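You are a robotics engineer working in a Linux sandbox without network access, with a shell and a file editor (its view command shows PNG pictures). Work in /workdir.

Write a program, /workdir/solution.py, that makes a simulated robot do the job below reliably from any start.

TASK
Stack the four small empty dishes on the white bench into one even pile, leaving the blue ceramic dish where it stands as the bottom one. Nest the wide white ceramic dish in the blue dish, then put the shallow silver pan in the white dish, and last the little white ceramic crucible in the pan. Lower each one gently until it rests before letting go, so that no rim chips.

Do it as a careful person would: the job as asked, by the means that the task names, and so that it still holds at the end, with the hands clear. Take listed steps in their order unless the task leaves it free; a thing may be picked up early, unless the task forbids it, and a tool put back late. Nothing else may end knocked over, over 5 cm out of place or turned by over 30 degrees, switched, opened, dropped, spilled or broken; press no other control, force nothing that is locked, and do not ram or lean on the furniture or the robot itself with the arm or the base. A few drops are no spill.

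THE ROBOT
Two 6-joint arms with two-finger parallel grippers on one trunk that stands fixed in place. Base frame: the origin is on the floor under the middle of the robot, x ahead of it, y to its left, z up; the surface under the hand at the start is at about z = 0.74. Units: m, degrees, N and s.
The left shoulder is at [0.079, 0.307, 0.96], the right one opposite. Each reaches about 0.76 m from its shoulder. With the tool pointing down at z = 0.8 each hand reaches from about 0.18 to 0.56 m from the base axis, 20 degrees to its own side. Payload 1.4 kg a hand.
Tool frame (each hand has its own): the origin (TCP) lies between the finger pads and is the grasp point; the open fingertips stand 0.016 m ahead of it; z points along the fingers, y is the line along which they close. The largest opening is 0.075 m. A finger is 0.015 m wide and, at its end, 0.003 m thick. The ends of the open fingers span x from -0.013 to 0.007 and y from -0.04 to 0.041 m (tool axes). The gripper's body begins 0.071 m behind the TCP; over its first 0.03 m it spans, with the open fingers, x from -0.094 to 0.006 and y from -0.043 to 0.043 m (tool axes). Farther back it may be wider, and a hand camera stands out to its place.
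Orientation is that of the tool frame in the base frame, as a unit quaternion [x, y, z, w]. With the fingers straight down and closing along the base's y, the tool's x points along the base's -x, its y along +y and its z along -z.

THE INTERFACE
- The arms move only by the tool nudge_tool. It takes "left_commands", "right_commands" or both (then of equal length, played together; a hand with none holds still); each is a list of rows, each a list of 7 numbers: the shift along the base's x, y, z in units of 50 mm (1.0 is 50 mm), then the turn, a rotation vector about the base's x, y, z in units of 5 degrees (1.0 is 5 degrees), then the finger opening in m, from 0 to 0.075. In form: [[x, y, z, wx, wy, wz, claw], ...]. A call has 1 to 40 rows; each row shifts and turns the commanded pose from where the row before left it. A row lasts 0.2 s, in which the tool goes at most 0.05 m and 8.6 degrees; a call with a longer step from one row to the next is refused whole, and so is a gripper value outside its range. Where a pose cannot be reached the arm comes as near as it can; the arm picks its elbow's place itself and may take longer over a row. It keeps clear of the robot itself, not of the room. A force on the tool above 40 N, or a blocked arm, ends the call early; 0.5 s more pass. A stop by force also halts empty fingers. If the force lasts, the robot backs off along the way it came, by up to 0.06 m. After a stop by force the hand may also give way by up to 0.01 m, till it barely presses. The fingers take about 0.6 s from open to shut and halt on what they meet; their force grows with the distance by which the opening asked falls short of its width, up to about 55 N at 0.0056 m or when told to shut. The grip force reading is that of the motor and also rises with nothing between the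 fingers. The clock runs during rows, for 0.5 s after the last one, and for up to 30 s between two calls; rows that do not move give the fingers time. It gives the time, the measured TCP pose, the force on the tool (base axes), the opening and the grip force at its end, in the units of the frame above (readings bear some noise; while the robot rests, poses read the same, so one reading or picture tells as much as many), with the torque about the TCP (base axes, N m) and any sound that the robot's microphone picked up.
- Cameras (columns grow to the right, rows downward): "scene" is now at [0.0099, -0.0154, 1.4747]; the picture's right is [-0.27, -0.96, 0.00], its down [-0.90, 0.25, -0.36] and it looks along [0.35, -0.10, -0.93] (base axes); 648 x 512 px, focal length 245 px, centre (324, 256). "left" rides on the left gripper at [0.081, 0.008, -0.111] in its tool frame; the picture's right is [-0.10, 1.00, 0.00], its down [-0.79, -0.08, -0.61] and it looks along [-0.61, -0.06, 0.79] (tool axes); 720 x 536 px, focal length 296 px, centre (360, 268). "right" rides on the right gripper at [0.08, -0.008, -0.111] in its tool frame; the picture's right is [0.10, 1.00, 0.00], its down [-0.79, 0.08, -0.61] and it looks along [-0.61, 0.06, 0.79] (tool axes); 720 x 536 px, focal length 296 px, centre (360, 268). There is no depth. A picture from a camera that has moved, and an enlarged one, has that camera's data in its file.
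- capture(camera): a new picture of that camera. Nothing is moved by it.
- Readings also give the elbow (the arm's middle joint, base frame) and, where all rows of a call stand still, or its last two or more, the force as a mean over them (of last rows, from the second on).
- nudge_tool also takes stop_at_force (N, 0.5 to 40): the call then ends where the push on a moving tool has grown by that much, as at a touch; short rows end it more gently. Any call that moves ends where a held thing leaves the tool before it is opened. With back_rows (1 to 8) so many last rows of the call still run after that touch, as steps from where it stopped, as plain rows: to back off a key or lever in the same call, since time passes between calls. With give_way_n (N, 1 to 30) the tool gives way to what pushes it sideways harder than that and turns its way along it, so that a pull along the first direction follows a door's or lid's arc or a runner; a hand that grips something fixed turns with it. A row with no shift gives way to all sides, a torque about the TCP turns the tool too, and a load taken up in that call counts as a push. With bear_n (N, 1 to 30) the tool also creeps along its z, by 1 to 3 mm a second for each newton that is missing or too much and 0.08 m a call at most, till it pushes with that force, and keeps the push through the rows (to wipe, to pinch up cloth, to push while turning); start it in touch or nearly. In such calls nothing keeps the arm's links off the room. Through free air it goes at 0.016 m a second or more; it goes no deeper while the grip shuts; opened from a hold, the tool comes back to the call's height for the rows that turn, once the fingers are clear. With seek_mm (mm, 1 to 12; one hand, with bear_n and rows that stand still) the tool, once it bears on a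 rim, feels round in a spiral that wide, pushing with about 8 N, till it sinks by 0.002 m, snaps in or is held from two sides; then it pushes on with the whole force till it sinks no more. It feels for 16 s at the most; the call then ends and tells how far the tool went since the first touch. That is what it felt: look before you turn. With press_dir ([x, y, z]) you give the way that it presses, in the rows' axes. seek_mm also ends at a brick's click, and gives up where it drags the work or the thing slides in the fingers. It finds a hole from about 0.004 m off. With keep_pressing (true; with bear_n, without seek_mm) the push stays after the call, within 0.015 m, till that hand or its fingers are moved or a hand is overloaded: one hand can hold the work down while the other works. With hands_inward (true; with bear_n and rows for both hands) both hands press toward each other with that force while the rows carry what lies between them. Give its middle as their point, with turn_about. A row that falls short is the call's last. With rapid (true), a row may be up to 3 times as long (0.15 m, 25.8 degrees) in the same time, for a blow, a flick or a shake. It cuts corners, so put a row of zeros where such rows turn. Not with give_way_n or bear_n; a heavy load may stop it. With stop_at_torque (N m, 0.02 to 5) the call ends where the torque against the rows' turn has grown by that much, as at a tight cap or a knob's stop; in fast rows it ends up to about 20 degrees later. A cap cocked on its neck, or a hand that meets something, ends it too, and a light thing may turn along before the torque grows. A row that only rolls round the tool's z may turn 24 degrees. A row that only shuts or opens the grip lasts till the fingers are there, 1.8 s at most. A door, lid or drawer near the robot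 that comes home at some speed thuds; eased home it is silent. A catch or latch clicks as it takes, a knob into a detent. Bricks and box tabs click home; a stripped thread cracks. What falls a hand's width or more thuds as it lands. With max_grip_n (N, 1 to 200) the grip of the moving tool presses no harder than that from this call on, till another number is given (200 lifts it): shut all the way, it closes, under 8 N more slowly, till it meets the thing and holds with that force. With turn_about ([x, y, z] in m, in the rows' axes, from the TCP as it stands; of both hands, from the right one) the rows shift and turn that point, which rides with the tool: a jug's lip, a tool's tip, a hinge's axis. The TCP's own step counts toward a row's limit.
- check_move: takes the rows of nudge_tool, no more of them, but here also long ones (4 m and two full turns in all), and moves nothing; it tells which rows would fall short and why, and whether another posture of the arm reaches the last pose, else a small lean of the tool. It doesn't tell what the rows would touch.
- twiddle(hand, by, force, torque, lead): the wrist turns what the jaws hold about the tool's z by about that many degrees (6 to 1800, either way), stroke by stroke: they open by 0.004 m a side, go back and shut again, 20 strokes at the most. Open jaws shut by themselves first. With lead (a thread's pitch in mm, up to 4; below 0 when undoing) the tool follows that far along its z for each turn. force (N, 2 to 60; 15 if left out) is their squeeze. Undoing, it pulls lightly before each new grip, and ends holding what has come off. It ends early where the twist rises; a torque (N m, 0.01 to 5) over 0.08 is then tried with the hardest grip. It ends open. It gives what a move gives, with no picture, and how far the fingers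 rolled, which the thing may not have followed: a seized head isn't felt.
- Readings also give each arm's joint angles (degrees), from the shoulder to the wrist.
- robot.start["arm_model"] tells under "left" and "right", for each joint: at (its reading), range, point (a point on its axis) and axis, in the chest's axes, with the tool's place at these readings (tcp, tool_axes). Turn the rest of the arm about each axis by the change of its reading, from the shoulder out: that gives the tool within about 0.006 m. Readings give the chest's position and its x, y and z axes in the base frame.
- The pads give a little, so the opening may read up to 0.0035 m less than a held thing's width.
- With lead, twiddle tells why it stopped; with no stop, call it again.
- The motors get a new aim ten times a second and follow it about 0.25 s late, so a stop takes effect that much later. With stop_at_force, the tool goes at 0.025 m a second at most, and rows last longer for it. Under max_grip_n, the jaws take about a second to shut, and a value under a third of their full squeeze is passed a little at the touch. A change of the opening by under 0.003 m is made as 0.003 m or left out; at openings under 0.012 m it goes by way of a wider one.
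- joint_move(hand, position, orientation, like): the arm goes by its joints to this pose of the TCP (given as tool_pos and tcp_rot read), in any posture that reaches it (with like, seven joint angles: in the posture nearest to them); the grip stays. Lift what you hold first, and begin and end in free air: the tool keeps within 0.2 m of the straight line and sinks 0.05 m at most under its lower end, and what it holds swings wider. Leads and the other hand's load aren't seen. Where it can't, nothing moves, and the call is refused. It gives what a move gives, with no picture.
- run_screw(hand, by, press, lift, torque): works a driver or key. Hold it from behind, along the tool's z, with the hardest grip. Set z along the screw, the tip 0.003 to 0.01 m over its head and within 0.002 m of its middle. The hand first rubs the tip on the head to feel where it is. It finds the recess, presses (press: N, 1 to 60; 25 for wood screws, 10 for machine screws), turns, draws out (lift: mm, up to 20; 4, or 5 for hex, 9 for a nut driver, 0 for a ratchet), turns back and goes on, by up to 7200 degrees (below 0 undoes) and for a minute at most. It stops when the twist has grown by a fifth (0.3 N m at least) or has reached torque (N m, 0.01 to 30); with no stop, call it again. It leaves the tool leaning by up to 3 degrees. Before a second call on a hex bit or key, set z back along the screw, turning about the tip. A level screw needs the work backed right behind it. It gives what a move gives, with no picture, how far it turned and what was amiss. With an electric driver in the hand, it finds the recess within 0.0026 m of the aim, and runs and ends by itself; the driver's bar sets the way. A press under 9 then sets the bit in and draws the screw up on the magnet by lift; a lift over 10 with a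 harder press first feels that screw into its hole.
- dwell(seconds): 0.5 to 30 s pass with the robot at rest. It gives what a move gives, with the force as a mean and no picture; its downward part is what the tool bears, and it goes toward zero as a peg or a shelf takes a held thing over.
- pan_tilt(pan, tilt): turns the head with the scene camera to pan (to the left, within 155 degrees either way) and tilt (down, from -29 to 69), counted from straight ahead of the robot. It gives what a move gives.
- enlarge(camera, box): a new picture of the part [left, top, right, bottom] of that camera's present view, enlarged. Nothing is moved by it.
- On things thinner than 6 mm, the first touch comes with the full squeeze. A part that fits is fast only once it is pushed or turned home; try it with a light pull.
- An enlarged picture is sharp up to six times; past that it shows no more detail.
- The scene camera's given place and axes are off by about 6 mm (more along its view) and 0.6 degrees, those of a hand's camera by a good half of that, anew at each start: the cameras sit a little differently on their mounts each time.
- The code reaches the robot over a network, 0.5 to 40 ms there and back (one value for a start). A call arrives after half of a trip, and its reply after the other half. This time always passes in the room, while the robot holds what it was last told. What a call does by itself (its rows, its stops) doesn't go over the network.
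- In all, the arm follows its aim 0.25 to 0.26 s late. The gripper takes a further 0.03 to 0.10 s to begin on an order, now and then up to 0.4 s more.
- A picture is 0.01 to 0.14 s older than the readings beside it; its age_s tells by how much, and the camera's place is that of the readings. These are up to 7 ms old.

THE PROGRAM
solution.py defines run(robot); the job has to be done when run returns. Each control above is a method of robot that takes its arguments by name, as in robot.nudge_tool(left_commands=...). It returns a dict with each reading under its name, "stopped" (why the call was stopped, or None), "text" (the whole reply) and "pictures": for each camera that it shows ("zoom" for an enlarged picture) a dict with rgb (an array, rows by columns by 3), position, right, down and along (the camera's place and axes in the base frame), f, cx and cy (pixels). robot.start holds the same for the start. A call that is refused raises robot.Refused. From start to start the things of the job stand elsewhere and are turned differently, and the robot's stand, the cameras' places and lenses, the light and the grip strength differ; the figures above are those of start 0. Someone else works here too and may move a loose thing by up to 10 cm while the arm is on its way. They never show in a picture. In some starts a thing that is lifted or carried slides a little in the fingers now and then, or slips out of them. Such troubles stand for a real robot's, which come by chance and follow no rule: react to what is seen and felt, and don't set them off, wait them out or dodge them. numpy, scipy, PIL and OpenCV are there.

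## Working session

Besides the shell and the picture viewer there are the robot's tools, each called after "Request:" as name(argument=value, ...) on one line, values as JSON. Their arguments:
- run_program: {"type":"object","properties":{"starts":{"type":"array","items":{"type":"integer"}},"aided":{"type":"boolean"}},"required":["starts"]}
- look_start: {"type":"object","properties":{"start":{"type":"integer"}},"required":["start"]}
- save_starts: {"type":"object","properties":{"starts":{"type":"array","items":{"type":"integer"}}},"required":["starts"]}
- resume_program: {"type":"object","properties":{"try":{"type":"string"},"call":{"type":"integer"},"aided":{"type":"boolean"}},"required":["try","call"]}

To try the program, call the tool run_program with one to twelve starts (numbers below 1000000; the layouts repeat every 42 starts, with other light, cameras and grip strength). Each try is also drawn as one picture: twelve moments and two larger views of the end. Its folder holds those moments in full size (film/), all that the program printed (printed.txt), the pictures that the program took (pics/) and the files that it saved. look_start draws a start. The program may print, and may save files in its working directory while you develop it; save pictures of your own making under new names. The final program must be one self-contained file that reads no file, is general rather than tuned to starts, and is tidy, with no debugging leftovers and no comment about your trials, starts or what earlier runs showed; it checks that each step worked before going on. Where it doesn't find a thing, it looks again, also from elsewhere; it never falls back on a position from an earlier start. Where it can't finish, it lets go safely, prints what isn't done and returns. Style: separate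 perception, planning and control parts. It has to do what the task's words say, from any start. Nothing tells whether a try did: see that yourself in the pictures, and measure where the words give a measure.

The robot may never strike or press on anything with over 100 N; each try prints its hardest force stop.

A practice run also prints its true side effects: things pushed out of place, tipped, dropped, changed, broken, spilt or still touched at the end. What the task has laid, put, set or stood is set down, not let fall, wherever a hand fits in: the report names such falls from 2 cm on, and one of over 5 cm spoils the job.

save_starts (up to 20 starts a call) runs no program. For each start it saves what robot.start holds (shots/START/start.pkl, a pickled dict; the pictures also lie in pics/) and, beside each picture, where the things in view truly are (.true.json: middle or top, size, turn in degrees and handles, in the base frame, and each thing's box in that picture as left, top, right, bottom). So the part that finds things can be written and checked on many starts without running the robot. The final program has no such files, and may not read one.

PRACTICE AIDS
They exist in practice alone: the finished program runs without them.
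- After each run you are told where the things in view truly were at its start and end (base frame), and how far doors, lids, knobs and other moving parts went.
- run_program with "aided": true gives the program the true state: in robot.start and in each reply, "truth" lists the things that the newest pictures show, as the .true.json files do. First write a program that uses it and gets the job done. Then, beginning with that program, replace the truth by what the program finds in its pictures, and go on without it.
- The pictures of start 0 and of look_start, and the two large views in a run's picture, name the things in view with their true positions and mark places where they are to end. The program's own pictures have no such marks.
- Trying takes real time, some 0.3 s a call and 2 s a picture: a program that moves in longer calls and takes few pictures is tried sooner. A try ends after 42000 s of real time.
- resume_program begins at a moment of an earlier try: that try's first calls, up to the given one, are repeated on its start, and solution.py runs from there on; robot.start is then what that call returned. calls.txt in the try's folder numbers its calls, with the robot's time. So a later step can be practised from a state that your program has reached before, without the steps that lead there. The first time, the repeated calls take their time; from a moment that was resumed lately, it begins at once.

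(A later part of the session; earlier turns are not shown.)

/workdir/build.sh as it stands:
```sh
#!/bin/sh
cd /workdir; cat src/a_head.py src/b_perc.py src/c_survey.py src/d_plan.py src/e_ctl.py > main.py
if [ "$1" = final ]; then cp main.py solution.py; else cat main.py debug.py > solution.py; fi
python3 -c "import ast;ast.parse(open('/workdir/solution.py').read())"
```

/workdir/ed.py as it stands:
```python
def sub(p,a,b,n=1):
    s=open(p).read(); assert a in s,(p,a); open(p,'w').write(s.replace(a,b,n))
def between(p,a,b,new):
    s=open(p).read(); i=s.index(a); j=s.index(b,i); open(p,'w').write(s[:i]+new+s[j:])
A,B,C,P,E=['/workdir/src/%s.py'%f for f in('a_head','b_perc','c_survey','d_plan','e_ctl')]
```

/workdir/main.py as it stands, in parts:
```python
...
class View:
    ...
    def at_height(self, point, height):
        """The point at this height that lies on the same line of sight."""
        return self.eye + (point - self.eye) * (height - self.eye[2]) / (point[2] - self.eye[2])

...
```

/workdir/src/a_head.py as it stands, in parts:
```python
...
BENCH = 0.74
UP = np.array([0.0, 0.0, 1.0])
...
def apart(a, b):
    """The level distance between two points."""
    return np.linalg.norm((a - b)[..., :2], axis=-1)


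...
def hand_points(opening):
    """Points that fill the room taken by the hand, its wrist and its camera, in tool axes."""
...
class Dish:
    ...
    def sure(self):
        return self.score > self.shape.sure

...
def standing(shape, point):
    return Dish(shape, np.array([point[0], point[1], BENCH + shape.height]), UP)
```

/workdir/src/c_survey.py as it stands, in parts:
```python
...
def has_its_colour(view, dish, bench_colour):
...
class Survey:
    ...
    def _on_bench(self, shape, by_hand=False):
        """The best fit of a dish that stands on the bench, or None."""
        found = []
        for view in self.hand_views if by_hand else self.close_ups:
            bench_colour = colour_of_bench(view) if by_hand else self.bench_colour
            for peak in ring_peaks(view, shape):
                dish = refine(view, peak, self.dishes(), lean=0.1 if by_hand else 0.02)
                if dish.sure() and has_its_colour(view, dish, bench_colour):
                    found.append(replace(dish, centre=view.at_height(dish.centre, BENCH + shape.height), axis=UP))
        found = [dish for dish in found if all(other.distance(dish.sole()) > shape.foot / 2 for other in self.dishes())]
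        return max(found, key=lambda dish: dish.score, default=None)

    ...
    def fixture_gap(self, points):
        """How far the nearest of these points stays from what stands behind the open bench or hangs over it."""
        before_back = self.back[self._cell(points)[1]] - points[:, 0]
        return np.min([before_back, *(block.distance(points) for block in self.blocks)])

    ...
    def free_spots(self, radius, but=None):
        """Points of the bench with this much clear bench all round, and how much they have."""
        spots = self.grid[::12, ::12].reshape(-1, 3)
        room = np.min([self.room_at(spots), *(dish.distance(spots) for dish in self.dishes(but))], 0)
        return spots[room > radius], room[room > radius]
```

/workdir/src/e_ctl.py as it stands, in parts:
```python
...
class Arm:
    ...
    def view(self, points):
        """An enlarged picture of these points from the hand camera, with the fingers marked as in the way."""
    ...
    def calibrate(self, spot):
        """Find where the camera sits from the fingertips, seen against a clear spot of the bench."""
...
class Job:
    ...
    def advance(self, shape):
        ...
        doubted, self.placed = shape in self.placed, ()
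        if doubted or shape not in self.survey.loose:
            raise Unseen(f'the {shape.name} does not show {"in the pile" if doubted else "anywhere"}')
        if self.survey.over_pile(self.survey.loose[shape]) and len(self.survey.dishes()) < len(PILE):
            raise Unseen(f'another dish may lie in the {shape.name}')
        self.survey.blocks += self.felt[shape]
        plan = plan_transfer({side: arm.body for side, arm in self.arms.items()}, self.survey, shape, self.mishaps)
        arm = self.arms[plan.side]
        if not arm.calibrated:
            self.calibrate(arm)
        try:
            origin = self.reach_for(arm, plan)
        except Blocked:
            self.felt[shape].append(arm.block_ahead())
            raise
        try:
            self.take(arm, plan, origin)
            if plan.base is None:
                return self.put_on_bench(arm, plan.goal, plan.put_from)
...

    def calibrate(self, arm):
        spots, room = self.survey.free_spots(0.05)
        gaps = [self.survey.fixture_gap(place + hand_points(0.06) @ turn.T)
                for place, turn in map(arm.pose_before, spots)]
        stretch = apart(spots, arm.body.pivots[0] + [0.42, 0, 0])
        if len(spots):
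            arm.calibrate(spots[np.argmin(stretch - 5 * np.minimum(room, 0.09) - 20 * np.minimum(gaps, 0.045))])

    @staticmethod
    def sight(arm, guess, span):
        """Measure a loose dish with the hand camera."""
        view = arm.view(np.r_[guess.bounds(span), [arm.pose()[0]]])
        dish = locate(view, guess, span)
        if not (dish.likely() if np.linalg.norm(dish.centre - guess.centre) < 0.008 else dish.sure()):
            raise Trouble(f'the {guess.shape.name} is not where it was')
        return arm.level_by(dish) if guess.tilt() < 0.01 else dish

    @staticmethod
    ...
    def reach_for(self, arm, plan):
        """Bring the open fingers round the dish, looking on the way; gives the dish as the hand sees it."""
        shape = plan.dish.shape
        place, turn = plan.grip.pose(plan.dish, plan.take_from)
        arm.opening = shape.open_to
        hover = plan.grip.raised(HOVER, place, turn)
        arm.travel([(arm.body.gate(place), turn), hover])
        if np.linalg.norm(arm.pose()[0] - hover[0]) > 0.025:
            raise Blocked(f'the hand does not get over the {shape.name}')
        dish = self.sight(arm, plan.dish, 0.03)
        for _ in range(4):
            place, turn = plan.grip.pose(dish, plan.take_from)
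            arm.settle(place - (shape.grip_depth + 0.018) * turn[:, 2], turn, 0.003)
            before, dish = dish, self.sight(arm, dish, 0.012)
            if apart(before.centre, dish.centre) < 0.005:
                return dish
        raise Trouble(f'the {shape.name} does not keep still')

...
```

```bash
cd /workdir && cat > /tmp/e.py <<'EOF'
from ed import *
sub(C,"""                if dish.sure() and has_its_colour(view, dish, bench_colour):
                    found.append(replace(dish, centre=view.at_height(dish.centre, BENCH + shape.height), axis=UP))
""","""                if dish.score > shape.sure + 0.04 * by_hand and has_its_colour(view, dish, bench_colour):
                    centre = dish.centre if by_hand else view.at_height(dish.centre, BENCH + shape.height)
                    found.append(replace(standing(shape, centre), score=dish.score))
""")
between(E,"    def calibrate(self, arm):\n","    @staticmethod\n    def sight(",'''    def calibrate(self, arm):
        """Calibrate the hand's camera over an open spot near its shoulder; try other spots if that fails."""
        spots, room = self.survey.free_spots(0.05)
        gaps = [self.survey.fixture_gap(place + hand_points(0.06) @ turn.T)
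                for place, turn in map(arm.pose_before, spots)]
        cost = apart(spots, arm.body.pivots[0] + [0.42, 0, 0]) - 5 * np.minimum(room, 0.09) - 20 * np.minimum(gaps, 0.045)
        for _ in range(3):
            if arm.calibrated or not len(spots):
                return
            spot = spots[cost.argmin()]
            arm.calibrate(spot)
            cost = cost + (apart(spots, spot) < 0.08)

''')
sub(E,"""        if not arm.calibrated:
            self.calibrate(arm)
""","""        self.calibrate(arm)
""")
sub(E,"""        \"\"\"Calibrate the hand's camera over an open spot near its shoulder; try other spots if that fails.\"\"\"
        spots, room = self.survey.free_spots(0.05)
""","""        \"\"\"Calibrate the hand's camera over an open spot near its shoulder; try other spots if that fails.\"\"\"
        spots, room = self.survey.free_spots(0.05)
        if arm.calibrated or not len(spots):
            return
""")
sub(E,"""        cost = apart(spots, arm.body.pivots[0] + [0.42, 0, 0]) - 5 * np.minimum(room, 0.09) - 20 * np.minimum(gaps, 0.045)
        for _ in range(3):
            if arm.calibrated or not len(spots):
                return
            spot = spots[cost.argmin()]
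            arm.calibrate(spot)
            cost = cost + (apart(spots, spot) < 0.08)
""","""        stretch = apart(spots, arm.body.pivots[0] + [0.42, 0, 0])
        cost = stretch - 5 * np.minimum(room, 0.09) - 20 * np.minimum(gaps, 0.045)
        for _ in range(3):
            spot = spots[cost.argmin()]
            arm.calibrate(spot)
            if arm.calibrated:
                return
            cost += apart(spots, spot) < 0.08
""")
sub(E,"        dish = self.sight(arm, plan.dish, 0.03)\n","        dish = self.sight(arm, plan.dish, 0.036)\n")
EOF
python3 /tmp/e.py 2>&1 || PYTHONPATH=/workdir python3 /tmp/e.py; ./build.sh; grep -n "def calibrate" -A18 src/e_ctl.py | tail -20
```

```text
--
296:    def calibrate(self, arm):
297-        """Calibrate the hand's camera over an open spot near its shoulder; try other spots if that fails."""
298-        spots, room = self.survey.free_spots(0.05)
299-        if arm.calibrated or not len(spots):
300-            return
301-        gaps = [self.survey.fixture_gap(place + hand_points(0.06) @ turn.T)
302-                for place, turn in map(arm.pose_before, spots)]
303-        stretch = apart(spots, arm.body.pivots[0] + [0.42, 0, 0])
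304-        cost = stretch - 5 * np.minimum(room, 0.09) - 20 * np.minimum(gaps, 0.045)
305-        for _ in range(3):
306-            spot = spots[cost.argmin()]
307-            arm.calibrate(spot)
308-            if arm.calibrated:
309-                return
310-            cost += apart(spots, spot) < 0.08
311-
312-    @staticmethod
313-    def sight(arm, guess, span):
314-        """Measure a loose dish with the hand camera."""
```

Request:
run_program(starts=[22,23,24,30,31,32,37,38,39,41], aided=true)

```text
start 22: the program ran to its end; ended at 254 s after 170 calls; force stops 0; side effects: none; picture: runs/024_start22/film.png
truly, at the start (base frame, m): etching dish middle [0.501, 0.05, 0.755], turned 115.0 degrees; rinsing dish middle [0.386, -0.289, 0.76], turned -136.0 degrees; weighing pan middle [0.428, -0.454, 0.748], turned -72.0 degrees; crucible middle [0.497, 0.193, 0.76], turned 79.0 degrees; lower grip lever middle [0.592, -0.231, 0.872], turned to 0.0 degrees (shut 0.0, open 55.0); sanding disc middle [0.635, 0.445, 0.965], turned to 0.0 degrees (shut 0.0, open 360.0); upper left grip jaw middle [0.638, -0.314, 0.995], slid to 0.0 (shut 0.0, open 0.003); lower left grip jaw middle [0.638, -0.314, 0.859], slid to 0.0 (shut 0.0, open 0.003); lower right grip jaw middle [0.638, -0.345, 0.859], slid to 0.0 (shut 0.0, open 0.003); crosshead middle [0.642, -0.335, 1.219], slid to -0.0 (shut 0.0, open 0.28); belt sander power switch middle [0.67, 0.445, 0.799], turned to -0.0 degrees (shut 0.0, open 24.0); belt tension lever middle [0.692, 0.255, 0.944], turned to -0.0 degrees (shut 0.0, open 40.0)
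truly, at the end (base frame, m): etching dish middle [0.386, -0.29, 0.782], turned 52.0 degrees; rinsing dish middle [0.386, -0.29, 0.76], turned -137.0 degrees; weighing pan middle [0.388, -0.29, 0.778], turned -32.0 degrees; crucible middle [0.384, -0.29, 0.794], turned 71.0 degrees; upper grip lever middle [0.592, -0.428, 0.922], turned to 0.0 degrees (shut 0.0, open 55.0); crosshead down button middle [0.512, -0.742, 0.998], slid to -0.0 (shut 0.0, open 0.004); crosshead up button middle [0.512, -0.742, 1.04], slid to -0.0 (shut 0.0, open 0.004); tensile test button middle [0.512, -0.742, 0.945], slid to -0.0 (shut 0.0, open 0.004); sanding disc middle [0.635, 0.445, 0.965], turned to 0.0 degrees (shut 0.0, open 360.0)
truly, parts that move: lower grip lever turns from 0 (shut) to 55 (open) degrees: 0 at the start, 0 to 0 on the way, 0 at the end; sanding disc turns from 0 (shut) to 360 (open) degrees: 0 at the start, 0 to 0 on the way, 0 at the end; upper left grip jaw slides from 0 (shut) to 3 (open) mm: 0 at the start, 0 to 0 on the way, 0 at the end; lower left grip jaw slides from 0 (shut) to 3 (open) mm: 0 at the start, 0 to 0 on the way, 0 at the end; lower right grip jaw slides from 0 (shut) to 3 (open) mm: 0 at the start, 0 to 0 on the way, 0 at the end; crosshead slides from 0 (shut) to 280 (open) mm: -0 at the start, -0 to -0 on the way, -0 at the end; belt sander power switch turns from 0 (shut) to 24 (open) degrees: -0 at the start, -0 to -0 on the way, -0 at the end; belt tension lever turns from 0 (shut) to 40 (open) degrees: -0 at the start, -0 to -0 on the way, -0 at the end
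102 PLAN crucible left 1.00 [-18.   0.] [0. 0.] RELAY [404.  -8. 780.]
170 The four dishes are in one even pile.
170 END off [ 0  0 17] [2 0 5] [-2  0 34]

start 23: the program ran to its end; ended at 228 s after 154 calls; force stops 0; side effects: none; picture: runs/024_start23/film.png
truly, at the start (base frame, m): etching dish middle [0.591, -0.047, 0.755], turned 27.0 degrees; rinsing dish middle [0.538, -0.232, 0.76], turned -4.0 degrees; weighing pan middle [0.545, -0.418, 0.748], turned 122.0 degrees; crucible middle [0.468, -0.006, 0.76], turned 51.0 degrees; lower grip lever middle [0.692, -0.281, 0.872], turned to 0.0 degrees (shut 0.0, open 55.0); sanding disc middle [0.735, 0.395, 0.965], turned to 0.0 degrees (shut 0.0, open 360.0); upper left grip jaw middle [0.738, -0.364, 0.995], slid to 0.0 (shut 0.0, open 0.003); upper grip lever middle [0.692, -0.478, 0.922], turned to 0.0 degrees (shut 0.0, open 55.0)
truly, at the end (base frame, m): etching dish middle [0.538, -0.232, 0.78], turned 27.0 degrees; rinsing dish middle [0.538, -0.232, 0.76], turned -3.0 degrees; weighing pan middle [0.54, -0.232, 0.776], turned 138.0 degrees; crucible middle [0.539, -0.231, 0.793], turned 51.0 degrees
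truly, parts that move: lower grip lever turns from 0 (shut) to 55 (open) degrees: 0 at the start, 0 to 0 on the way, 0 at the end; sanding disc turns from 0 (shut) to 360 (open) degrees: 0 at the start, 0 to 0 on the way, 0 at the end; upper left grip jaw slides from 0 (shut) to 3 (open) mm: 0 at the start, 0 to 0 on the way, 0 at the end; upper grip lever turns from 0 (shut) to 55 (open) degrees: 0 at the start, 0 to 0 on the way, 0 at the end; lower left grip jaw slides from 0 (shut) to 3 (open) mm: 0 at the start, 0 to 0 on the way, 0 at the end; lower right grip jaw slides from 0 (shut) to 3 (open) mm: 0 at the start, 0 to 0 on the way, 0 at the end; upper right grip jaw slides from 0 (shut) to 3 (open) mm: 0 at the start, 0 to 0 on the way, 0 at the end; belt tension lever turns from 0 (shut) to 40 (open) degrees: -0 at the start, -0 to -0 on the way, -0 at the end
 50 Looking again: the pan is not where it was.
154 The four dishes are in one even pile.
154 END off [ 0  0 15] [2 0 3] [ 1  1 33]

start 24: the program ran to its end; ended at 297 s after 190 calls; force stops 0; side effects: none; picture: runs/024_start24/film.png
truly, at the start (base frame, m): etching dish middle [0.511, -0.081, 0.755], turned 48.0 degrees; rinsing dish middle [0.6, -0.276, 0.76], turned -177.0 degrees; weighing pan middle [0.552, -0.411, 0.748], turned -151.0 degrees; crucible middle [0.573, 0.104, 0.76], turned 72.0 degrees; lower grip lever middle [0.692, -0.281, 0.872], turned to 0.0 degrees (shut 0.0, open 55.0); upper left grip jaw middle [0.738, -0.364, 0.995], slid to 0.0 (shut 0.0, open 0.003)
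truly, at the end (base frame, m): etching dish middle [0.601, -0.277, 0.781], turned 34.0 degrees; rinsing dish middle [0.6, -0.277, 0.76], turned -177.0 degrees; weighing pan middle [0.601, -0.276, 0.777], turned -145.0 degrees; crucible middle [0.599, -0.276, 0.793], turned 44.0 degrees
truly, parts that move: lower grip lever turns from 0 (shut) to 55 (open) degrees: 0 at the start, 0 to 0 on the way, 0 at the end; upper left grip jaw slides from 0 (shut) to 3 (open) mm: 0 at the start, 0 to 0 on the way, 0 at the end; lower left grip jaw slides from 0 (shut) to 3 (open) mm: 0 at the start, 0 to 0 on the way, 0 at the end; upper grip lever turns from 0 (shut) to 55 (open) degrees: 0 at the start, 0 to 0 on the way, 0 at the end; lower right grip jaw slides from 0 (shut) to 3 (open) mm: 0 at the start, 0 to 0 on the way, 0 at the end; upper right grip jaw slides from 0 (shut) to 3 (open) mm: 0 at the start, 0 to 0 on the way, 0 at the end; crosshead slides from 0 (shut) to 280 (open) mm: -0 at the start, -0 to -0 on the way, -0 at the end; sanding disc turns from 0 (shut) to 360 (open) degrees: 0 at the start, 0 to 0 on the way, 0 at the end
103 PLAN crucible left 0.90 [-28.   0.] [0. 0.] RELAY [476.  -8. 780.]
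147 Looking again: the crucible is not where it was.
190 The four dishes are in one even pile.
190 END off [ 1  0 16] [1 1 4] [-1  1 33]

start 30: the program ran to its end; ended at 225 s after 155 calls; force stops 0; side effects: none; picture: runs/024_start30/film.png
truly, at the start (base frame, m): etching dish middle [0.477, -0.152, 0.755], turned -83.0 degrees; rinsing dish middle [0.576, -0.341, 0.76], turned -148.0 degrees; weighing pan middle [0.564, -0.515, 0.748], turned -149.0 degrees; crucible middle [0.458, -0.034, 0.76], turned 4.0 degrees; upper grip lever middle [0.692, -0.478, 0.922], turned to 0.0 degrees (shut 0.0, open 55.0)
truly, at the end (base frame, m): etching dish middle [0.576, -0.341, 0.78], turned -101.0 degrees; rinsing dish middle [0.576, -0.341, 0.76], turned -149.0 degrees; weighing pan middle [0.578, -0.342, 0.776], turned -146.0 degrees; crucible middle [0.576, -0.342, 0.793], turned 8.0 degrees
truly, parts that move: upper grip lever turns from 0 (shut) to 55 (open) degrees: 0 at the start, 0 to 0 on the way, 0 at the end; lower grip lever turns from 0 (shut) to 55 (open) degrees: 0 at the start, 0 to 0 on the way, 0 at the end; lower left grip jaw slides from 0 (shut) to 3 (open) mm: 0 at the start, 0 to 0 on the way, 0 at the end; lower right grip jaw slides from 0 (shut) to 3 (open) mm: 0 at the start, 0 to 0 on the way, 0 at the end; upper left grip jaw slides from 0 (shut) to 3 (open) mm: 0 at the start, 0 to 0 on the way, 0 at the end; upper right grip jaw slides from 0 (shut) to 3 (open) mm: 0 at the start, 0 to 0 on the way, 0 at the end; crosshead slides from 0 (shut) to 280 (open) mm: -0 at the start, -0 to -0 on the way, -0 at the end; test speed dial turns from 0 (shut) to 240 (open) degrees: 120 at the start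, 120 to 120 on the way, 120 at the end
 57 Looking again: the pan is not where it was.
155 The four dishes are in one even pile.
155 END off [ 0  0 15] [ 2 -1  3] [ 0 -1 33]

start 31: the program ran to its end; ended at 203 s after 142 calls; force stops 0; side effects: none; picture: runs/024_start31/film.png
truly, at the start (base frame, m): etching dish middle [0.585, -0.001, 0.755], turned 165.0 degrees; rinsing dish middle [0.535, -0.329, 0.76], turned 109.0 degrees; weighing pan middle [0.551, -0.605, 0.748], turned 145.0 degrees; crucible middle [0.459, -0.012, 0.76], turned -128.0 degrees; sanding disc middle [0.735, 0.395, 0.965], turned to 0.0 degrees (shut 0.0, open 360.0); lower grip lever middle [0.692, -0.281, 0.872], turned to 0.0 degrees (shut 0.0, open 55.0)
truly, at the end (base frame, m): etching dish middle [0.535, -0.329, 0.78], turned 140.0 degrees; rinsing dish middle [0.535, -0.329, 0.76], turned 109.0 degrees; weighing pan middle [0.536, -0.33, 0.776], turned 168.0 degrees; crucible middle [0.535, -0.33, 0.793], turned -128.0 degrees
truly, parts that move: sanding disc turns from 0 (shut) to 360 (open) degrees: 0 at the start, 0 to 0 on the way, 0 at the end; lower grip lever turns from 0 (shut) to 55 (open) degrees: 0 at the start, 0 to 0 on the way, 0 at the end; lower left grip jaw slides from 0 (shut) to 3 (open) mm: 0 at the start, 0 to 0 on the way, 0 at the end; lower right grip jaw slides from 0 (shut) to 3 (open) mm: 0 at the start, 0 to 0 on the way, 0 at the end; upper left grip jaw slides from 0 (shut) to 3 (open) mm: 0 at the start, 0 to 0 on the way, 0 at the end; upper grip lever turns from 0 (shut) to 55 (open) degrees: 0 at the start, 0 to 0 on the way, 0 at the end; upper right grip jaw slides from 0 (shut) to 3 (open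) mm: 0 at the start, 0 to 0 on the way, 0 at the end; belt tension lever turns from 0 (shut) to 40 (open) degrees: -0 at the start, -0 to -0 on the way, -0 at the end
142 The four dishes are in one even pile.
142 END off [ 0  0 15] [ 1 -1  3] [ 0 -1 33]

start 32: the program ran to its end; ended at 199 s after 139 calls; force stops 0; side effects: none; picture: runs/024_start32/film.png
truly, at the start (base frame, m): etching dish middle [0.509, -0.046, 0.755], turned -26.0 degrees; rinsing dish middle [0.549, -0.225, 0.76], turned -117.0 degrees; weighing pan middle [0.503, -0.416, 0.748], turned 82.0 degrees; crucible middle [0.511, 0.112, 0.76], turned 165.0 degrees; upper grip lever middle [0.642, -0.378, 0.922], turned to 0.0 degrees (shut 0.0, open 55.0); upper right grip jaw middle [0.688, -0.295, 0.995], slid to 0.0 (shut 0.0, open 0.003); lower grip lever middle [0.642, -0.181, 0.872], turned to 0.0 degrees (shut 0.0, open 55.0); upper left grip jaw middle [0.688, -0.264, 0.995], slid to 0.0 (shut 0.0, open 0.003); sanding disc middle [0.685, 0.495, 0.965], turned to 0.0 degrees (shut 0.0, open 360.0); lower right grip jaw middle [0.688, -0.295, 0.859], slid to 0.0 (shut 0.0, open 0.003); lower left grip jaw middle [0.688, -0.264, 0.859], slid to 0.0 (shut 0.0, open 0.003); belt tension lever middle [0.742, 0.305, 0.944], turned to -0.0 degrees (shut 0.0, open 40.0)
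truly, at the end (base frame, m): etching dish middle [0.549, -0.226, 0.782], turned -25.0 degrees; rinsing dish middle [0.549, -0.226, 0.76], turned -117.0 degrees; weighing pan middle [0.551, -0.225, 0.778], turned 95.0 degrees; crucible middle [0.55, -0.224, 0.795], turned 141.0 degrees; crosshead down button middle [0.562, -0.693, 0.998], slid to -0.0 (shut 0.0, open 0.004); crosshead up button middle [0.562, -0.693, 1.04], slid to -0.0 (shut 0.0, open 0.004); tensile test button middle [0.562, -0.693, 0.945], slid to -0.0 (shut 0.0, open 0.004)
truly, parts that move: upper grip lever turns from 0 (shut) to 55 (open) degrees: 0 at the start, 0 to 0 on the way, 0 at the end; upper right grip jaw slides from 0 (shut) to 3 (open) mm: 0 at the start, 0 to 0 on the way, 0 at the end; lower grip lever turns from 0 (shut) to 55 (open) degrees: 0 at the start, 0 to 0 on the way, 0 at the end; upper left grip jaw slides from 0 (shut) to 3 (open) mm: 0 at the start, 0 to 0 on the way, 0 at the end; sanding disc turns from 0 (shut) to 360 (open) degrees: 0 at the start, 0 to 0 on the way, 0 at the end; lower right grip jaw slides from 0 (shut) to 3 (open) mm: 0 at the start, 0 to 0 on the way, 0 at the end; lower left grip jaw slides from 0 (shut) to 3 (open) mm: 0 at the start, 0 to 0 on the way, 0 at the end; belt tension lever turns from 0 (shut) to 40 (open) degrees: -0 at the start, -0 to -0 on the way, -0 at the end
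139 The four dishes are in one even pile.
139 END off [ 0  0 17] [2 1 5] [ 1  2 35]

start 37: the program ran to its end; ended at 280 s after 185 calls; force stops 0; side effects: none; picture: runs/024_start37/film.png
truly, at the start (base frame, m): etching dish middle [0.554, 0.008, 0.755], turned 84.0 degrees; rinsing dish middle [0.549, -0.154, 0.76], turned -164.0 degrees; weighing pan middle [0.564, -0.318, 0.748], turned 79.0 degrees; crucible middle [0.433, 0.316, 0.76], turned 148.0 degrees; lower grip lever middle [0.642, -0.281, 0.872], turned to 0.0 degrees (shut 0.0, open 55.0); sanding disc middle [0.685, 0.395, 0.965], turned to 0.0 degrees (shut 0.0, open 360.0); upper left grip jaw middle [0.688, -0.364, 0.995], slid to 0.0 (shut 0.0, open 0.003)
truly, at the end (base frame, m): etching dish middle [0.548, -0.154, 0.779], turned 64.0 degrees; rinsing dish middle [0.547, -0.154, 0.76], turned -165.0 degrees; weighing pan middle [0.549, -0.152, 0.775], turned 88.0 degrees; crucible middle [0.548, -0.153, 0.792], turned 123.0 degrees; upper grip lever middle [0.642, -0.478, 0.922], turned to 0.0 degrees (shut 0.0, open 55.0)
truly, parts that move: lower grip lever turns from 0 (shut) to 55 (open) degrees: 0 at the start, 0 to 0 on the way, 0 at the end; sanding disc turns from 0 (shut) to 360 (open) degrees: 0 at the start, 0 to 0 on the way, 0 at the end; upper left grip jaw slides from 0 (shut) to 3 (open) mm: 0 at the start, 0 to 0 on the way, 0 at the end; lower left grip jaw slides from 0 (shut) to 3 (open) mm: 0 at the start, 0 to 0 on the way, 0 at the end; lower right grip jaw slides from 0 (shut) to 3 (open) mm: 0 at the start, 0 to 0 on the way, 0 at the end; upper grip lever turns from 0 (shut) to 55 (open) degrees: 0 at the start,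 0 to 0 on the way, 0 at the end; upper right grip jaw slides from 0 (shut) to 3 (open) mm: 0 at the start, 0 to 0 on the way, 0 at the end; belt tension lever turns from 0 (shut) to 40 (open) degrees: -0 at the start, -0 to -0 on the way, -0 at the end
114 PLAN crucible left 0.90 [-18.   0.] [  0. -24.] RELAY [452.  -8. 780.]
185 The four dishes are in one even pile.
185 END off [ 1  0 14] [2 2 2] [ 1  1 32]

start 38: the program ran to its end; ended at 303 s after 192 calls; force stops 0; side effects: none; picture: runs/024_start38/film.png
truly, at the start (base frame, m): etching dish middle [0.447, 0.017, 0.755], turned -39.0 degrees; rinsing dish middle [0.559, -0.194, 0.76], turned -176.0 degrees; weighing pan middle [0.508, -0.353, 0.748], turned 46.0 degrees; crucible middle [0.584, 0.239, 0.76], turned 175.0 degrees; lower grip lever middle [0.642, -0.231, 0.872], turned to 0.0 degrees (shut 0.0, open 55.0); upper left grip jaw middle [0.688, -0.314, 0.995], slid to 0.0 (shut 0.0, open 0.003); upper grip lever middle [0.642, -0.428, 0.922], turned to 0.0 degrees (shut 0.0, open 55.0); upper right grip jaw middle [0.688, -0.345, 0.995], slid to 0.0 (shut 0.0, open 0.003); sanding disc middle [0.685, 0.445, 0.965], turned to 0.0 degrees (shut 0.0, open 360.0); lower left grip jaw middle [0.688, -0.314, 0.859], slid to 0.0 (shut 0.0, open 0.003)
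truly, at the end (base frame, m): etching dish middle [0.559, -0.195, 0.779], turned -51.0 degrees; rinsing dish middle [0.559, -0.195, 0.76], turned -176.0 degrees; weighing pan middle [0.56, -0.195, 0.775], turned 67.0 degrees; crucible middle [0.561, -0.193, 0.792], turned 128.0 degrees
truly, parts that move: lower grip lever turns from 0 (shut) to 55 (open) degrees: 0 at the start, 0 to 0 on the way, 0 at the end; upper left grip jaw slides from 0 (shut) to 3 (open) mm: 0 at the start, 0 to 0 on the way, 0 at the end; upper grip lever turns from 0 (shut) to 55 (open) degrees: 0 at the start, 0 to 0 on the way, 0 at the end; upper right grip jaw slides from 0 (shut) to 3 (open) mm: 0 at the start, 0 to 0 on the way, 0 at the end; sanding disc turns from 0 (shut) to 360 (open) degrees: 0 at the start, 0 to 0 on the way, 0 at the end; lower left grip jaw slides from 0 (shut) to 3 (open) mm: 0 at the start, 0 to 0 on the way, 0 at the end; lower right grip jaw slides from 0 (shut) to 3 (open) mm: 0 at the start, 0 to 0 on the way, 0 at the end; test speed dial turns from 0 (shut) to 240 (open) degrees: 120 at the start, 120 to 120 on the way, 120 at the end
108 PLAN crucible left 0.90 [-28.   0.] [0. 0.] RELAY [452.  -8. 780.]
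117 Looking again: the crucible is not where it was.
123 PLAN crucible left 0.44 [-38.   0.] [48.  0.] RELAY [452.  -8. 780.]
192 The four dishes are in one even pile.
192 END off [ 0  0 14] [1 0 2] [ 2  2 32]

start 39: the program ran to its end; ended at 290 s after 185 calls; force stops 0; side effects: none; picture: runs/024_start39/film.png
truly, at the start (base frame, m): etching dish middle [0.441, 0.01, 0.755], turned -63.0 degrees; rinsing dish middle [0.442, -0.234, 0.76], turned 110.0 degrees; weighing pan middle [0.58, -0.485, 0.748], turned 139.0 degrees; crucible middle [0.589, 0.086, 0.76], turned 51.0 degrees; lower grip lever middle [0.642, -0.281, 0.872], turned to 0.0 degrees (shut 0.0, open 55.0); sanding disc middle [0.685, 0.395, 0.965], turned to 0.0 degrees (shut 0.0, open 360.0); upper left grip jaw middle [0.688, -0.364, 0.995], slid to 0.0 (shut 0.0, open 0.003); upper grip lever middle [0.642, -0.478, 0.922], turned to 0.0 degrees (shut 0.0, open 55.0); upper right grip jaw middle [0.688, -0.395, 0.995], slid to 0.0 (shut 0.0, open 0.003); lower left grip jaw middle [0.688, -0.364, 0.859], slid to 0.0 (shut 0.0, open 0.003); belt sander power switch middle [0.72, 0.395, 0.799], turned to -0.0 degrees (shut 0.0, open 24.0)
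truly, at the end (base frame, m): etching dish middle [0.443, -0.235, 0.778], turned -72.0 degrees; rinsing dish middle [0.443, -0.235, 0.76], turned 109.0 degrees; weighing pan middle [0.446, -0.236, 0.775], turned 167.0 degrees; crucible middle [0.443, -0.236, 0.791], turned 6.0 degrees; upper grip lever middle [0.642, -0.478, 0.922], turned to 0.0 degrees (shut 0.0, open 55.0)
truly, parts that move: lower grip lever turns from 0 (shut) to 55 (open) degrees: 0 at the start, 0 to 0 on the way, 0 at the end; sanding disc turns from 0 (shut) to 360 (open) degrees: 0 at the start, 0 to 0 on the way, 0 at the end; upper left grip jaw slides from 0 (shut) to 3 (open) mm: 0 at the start, 0 to 0 on the way, 0 at the end; upper grip lever turns from 0 (shut) to 55 (open) degrees: 0 at the start, 0 to 0 on the way, 0 at the end; upper right grip jaw slides from 0 (shut) to 3 (open) mm: 0 at the start, 0 to 0 on the way, 0 at the end; lower left grip jaw slides from 0 (shut) to 3 (open) mm: 0 at the start, 0 to 0 on the way, 0 at the end; belt sander power switch turns from 0 (shut) to 24 (open) degrees: -0 at the start, -0 to -0 on the way, -0 at the end; lower right grip jaw slides from 0 (shut) to 3 (open) mm: 0 at the start, 0 to 0 on the way, 0 at the end
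104 PLAN crucible left 0.89 [-28.   0.] [-12.   0.] RELAY [452.  -8. 780.]
113 Looking again: the crucible is not where it was.
120 PLAN crucible left 0.90 [-18.   0.] [  0. -24.] RELAY [452.  -8. 780.]
185 The four dishes are in one even pile.
185 END off [ 0  0 13] [ 3 -1  2] [ 0 -1 31]

start 41: the program ran to its end; ended at 252 s after 172 calls; force stops 0; side effects: none; picture: runs/024_start41/film.png
truly, at the start (base frame, m): etching dish middle [0.518, -0.019, 0.755], turned 82.0 degrees; rinsing dish middle [0.46, -0.21, 0.76], turned -161.0 degrees; weighing pan middle [0.44, -0.365, 0.748], turned -128.0 degrees; crucible middle [0.527, 0.133, 0.76], turned 59.0 degrees; upper grip lever middle [0.642, -0.428, 0.922], turned to 0.0 degrees (shut 0.0, open 55.0); lower grip lever middle [0.642, -0.231, 0.872], turned to 0.0 degrees (shut 0.0, open 55.0); upper left grip jaw middle [0.688, -0.314, 0.995], slid to 0.0 (shut 0.0, open 0.003); upper right grip jaw middle [0.688, -0.345, 0.995], slid to 0.0 (shut 0.0, open 0.003); lower left grip jaw middle [0.688, -0.314, 0.859], slid to 0.0 (shut 0.0, open 0.003); lower right grip jaw middle [0.688, -0.345, 0.859], slid to 0.0 (shut 0.0, open 0.003); sanding disc middle [0.685, 0.445, 0.965], turned to 0.0 degrees (shut 0.0, open 360.0); crosshead middle [0.692, -0.335, 1.219], slid to -0.0 (shut 0.0, open 0.28)
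truly, at the end (base frame, m): etching dish middle [0.462, -0.21, 0.779], turned 67.0 degrees; rinsing dish middle [0.462, -0.21, 0.76], turned -163.0 degrees; weighing pan middle [0.464, -0.209, 0.775], turned -103.0 degrees; crucible middle [0.462, -0.211, 0.791], turned 48.0 degrees; upper grip lever middle [0.642, -0.428, 0.922], turned to 0.0 degrees (shut 0.0, open 55.0)
truly, parts that move: upper grip lever turns from 0 (shut) to 55 (open) degrees: 0 at the start, 0 to 0 on the way, 0 at the end; lower grip lever turns from 0 (shut) to 55 (open) degrees: 0 at the start, 0 to 0 on the way, 0 at the end; upper left grip jaw slides from 0 (shut) to 3 (open) mm: 0 at the start, 0 to 0 on the way, 0 at the end; upper right grip jaw slides from 0 (shut) to 3 (open) mm: 0 at the start, 0 to 0 on the way, 0 at the end; lower left grip jaw slides from 0 (shut) to 3 (open) mm: 0 at the start, 0 to 0 on the way, 0 at the end; lower right grip jaw slides from 0 (shut) to 3 (open) mm: 0 at the start, 0 to 0 on the way, 0 at the end; sanding disc turns from 0 (shut) to 360 (open) degrees: 0 at the start, 0 to 0 on the way, 0 at the end; crosshead slides from 0 (shut) to 280 (open) mm: -0 at the start, -0 to -0 on the way, -0 at the end
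101 PLAN crucible left 0.90 [-28.   0.] [0. 0.] RELAY [452.  -8. 780.]
172 The four dishes are in one even pile.
172 END off [ 0  0 14] [2 1 2] [ 0 -1 31]
```

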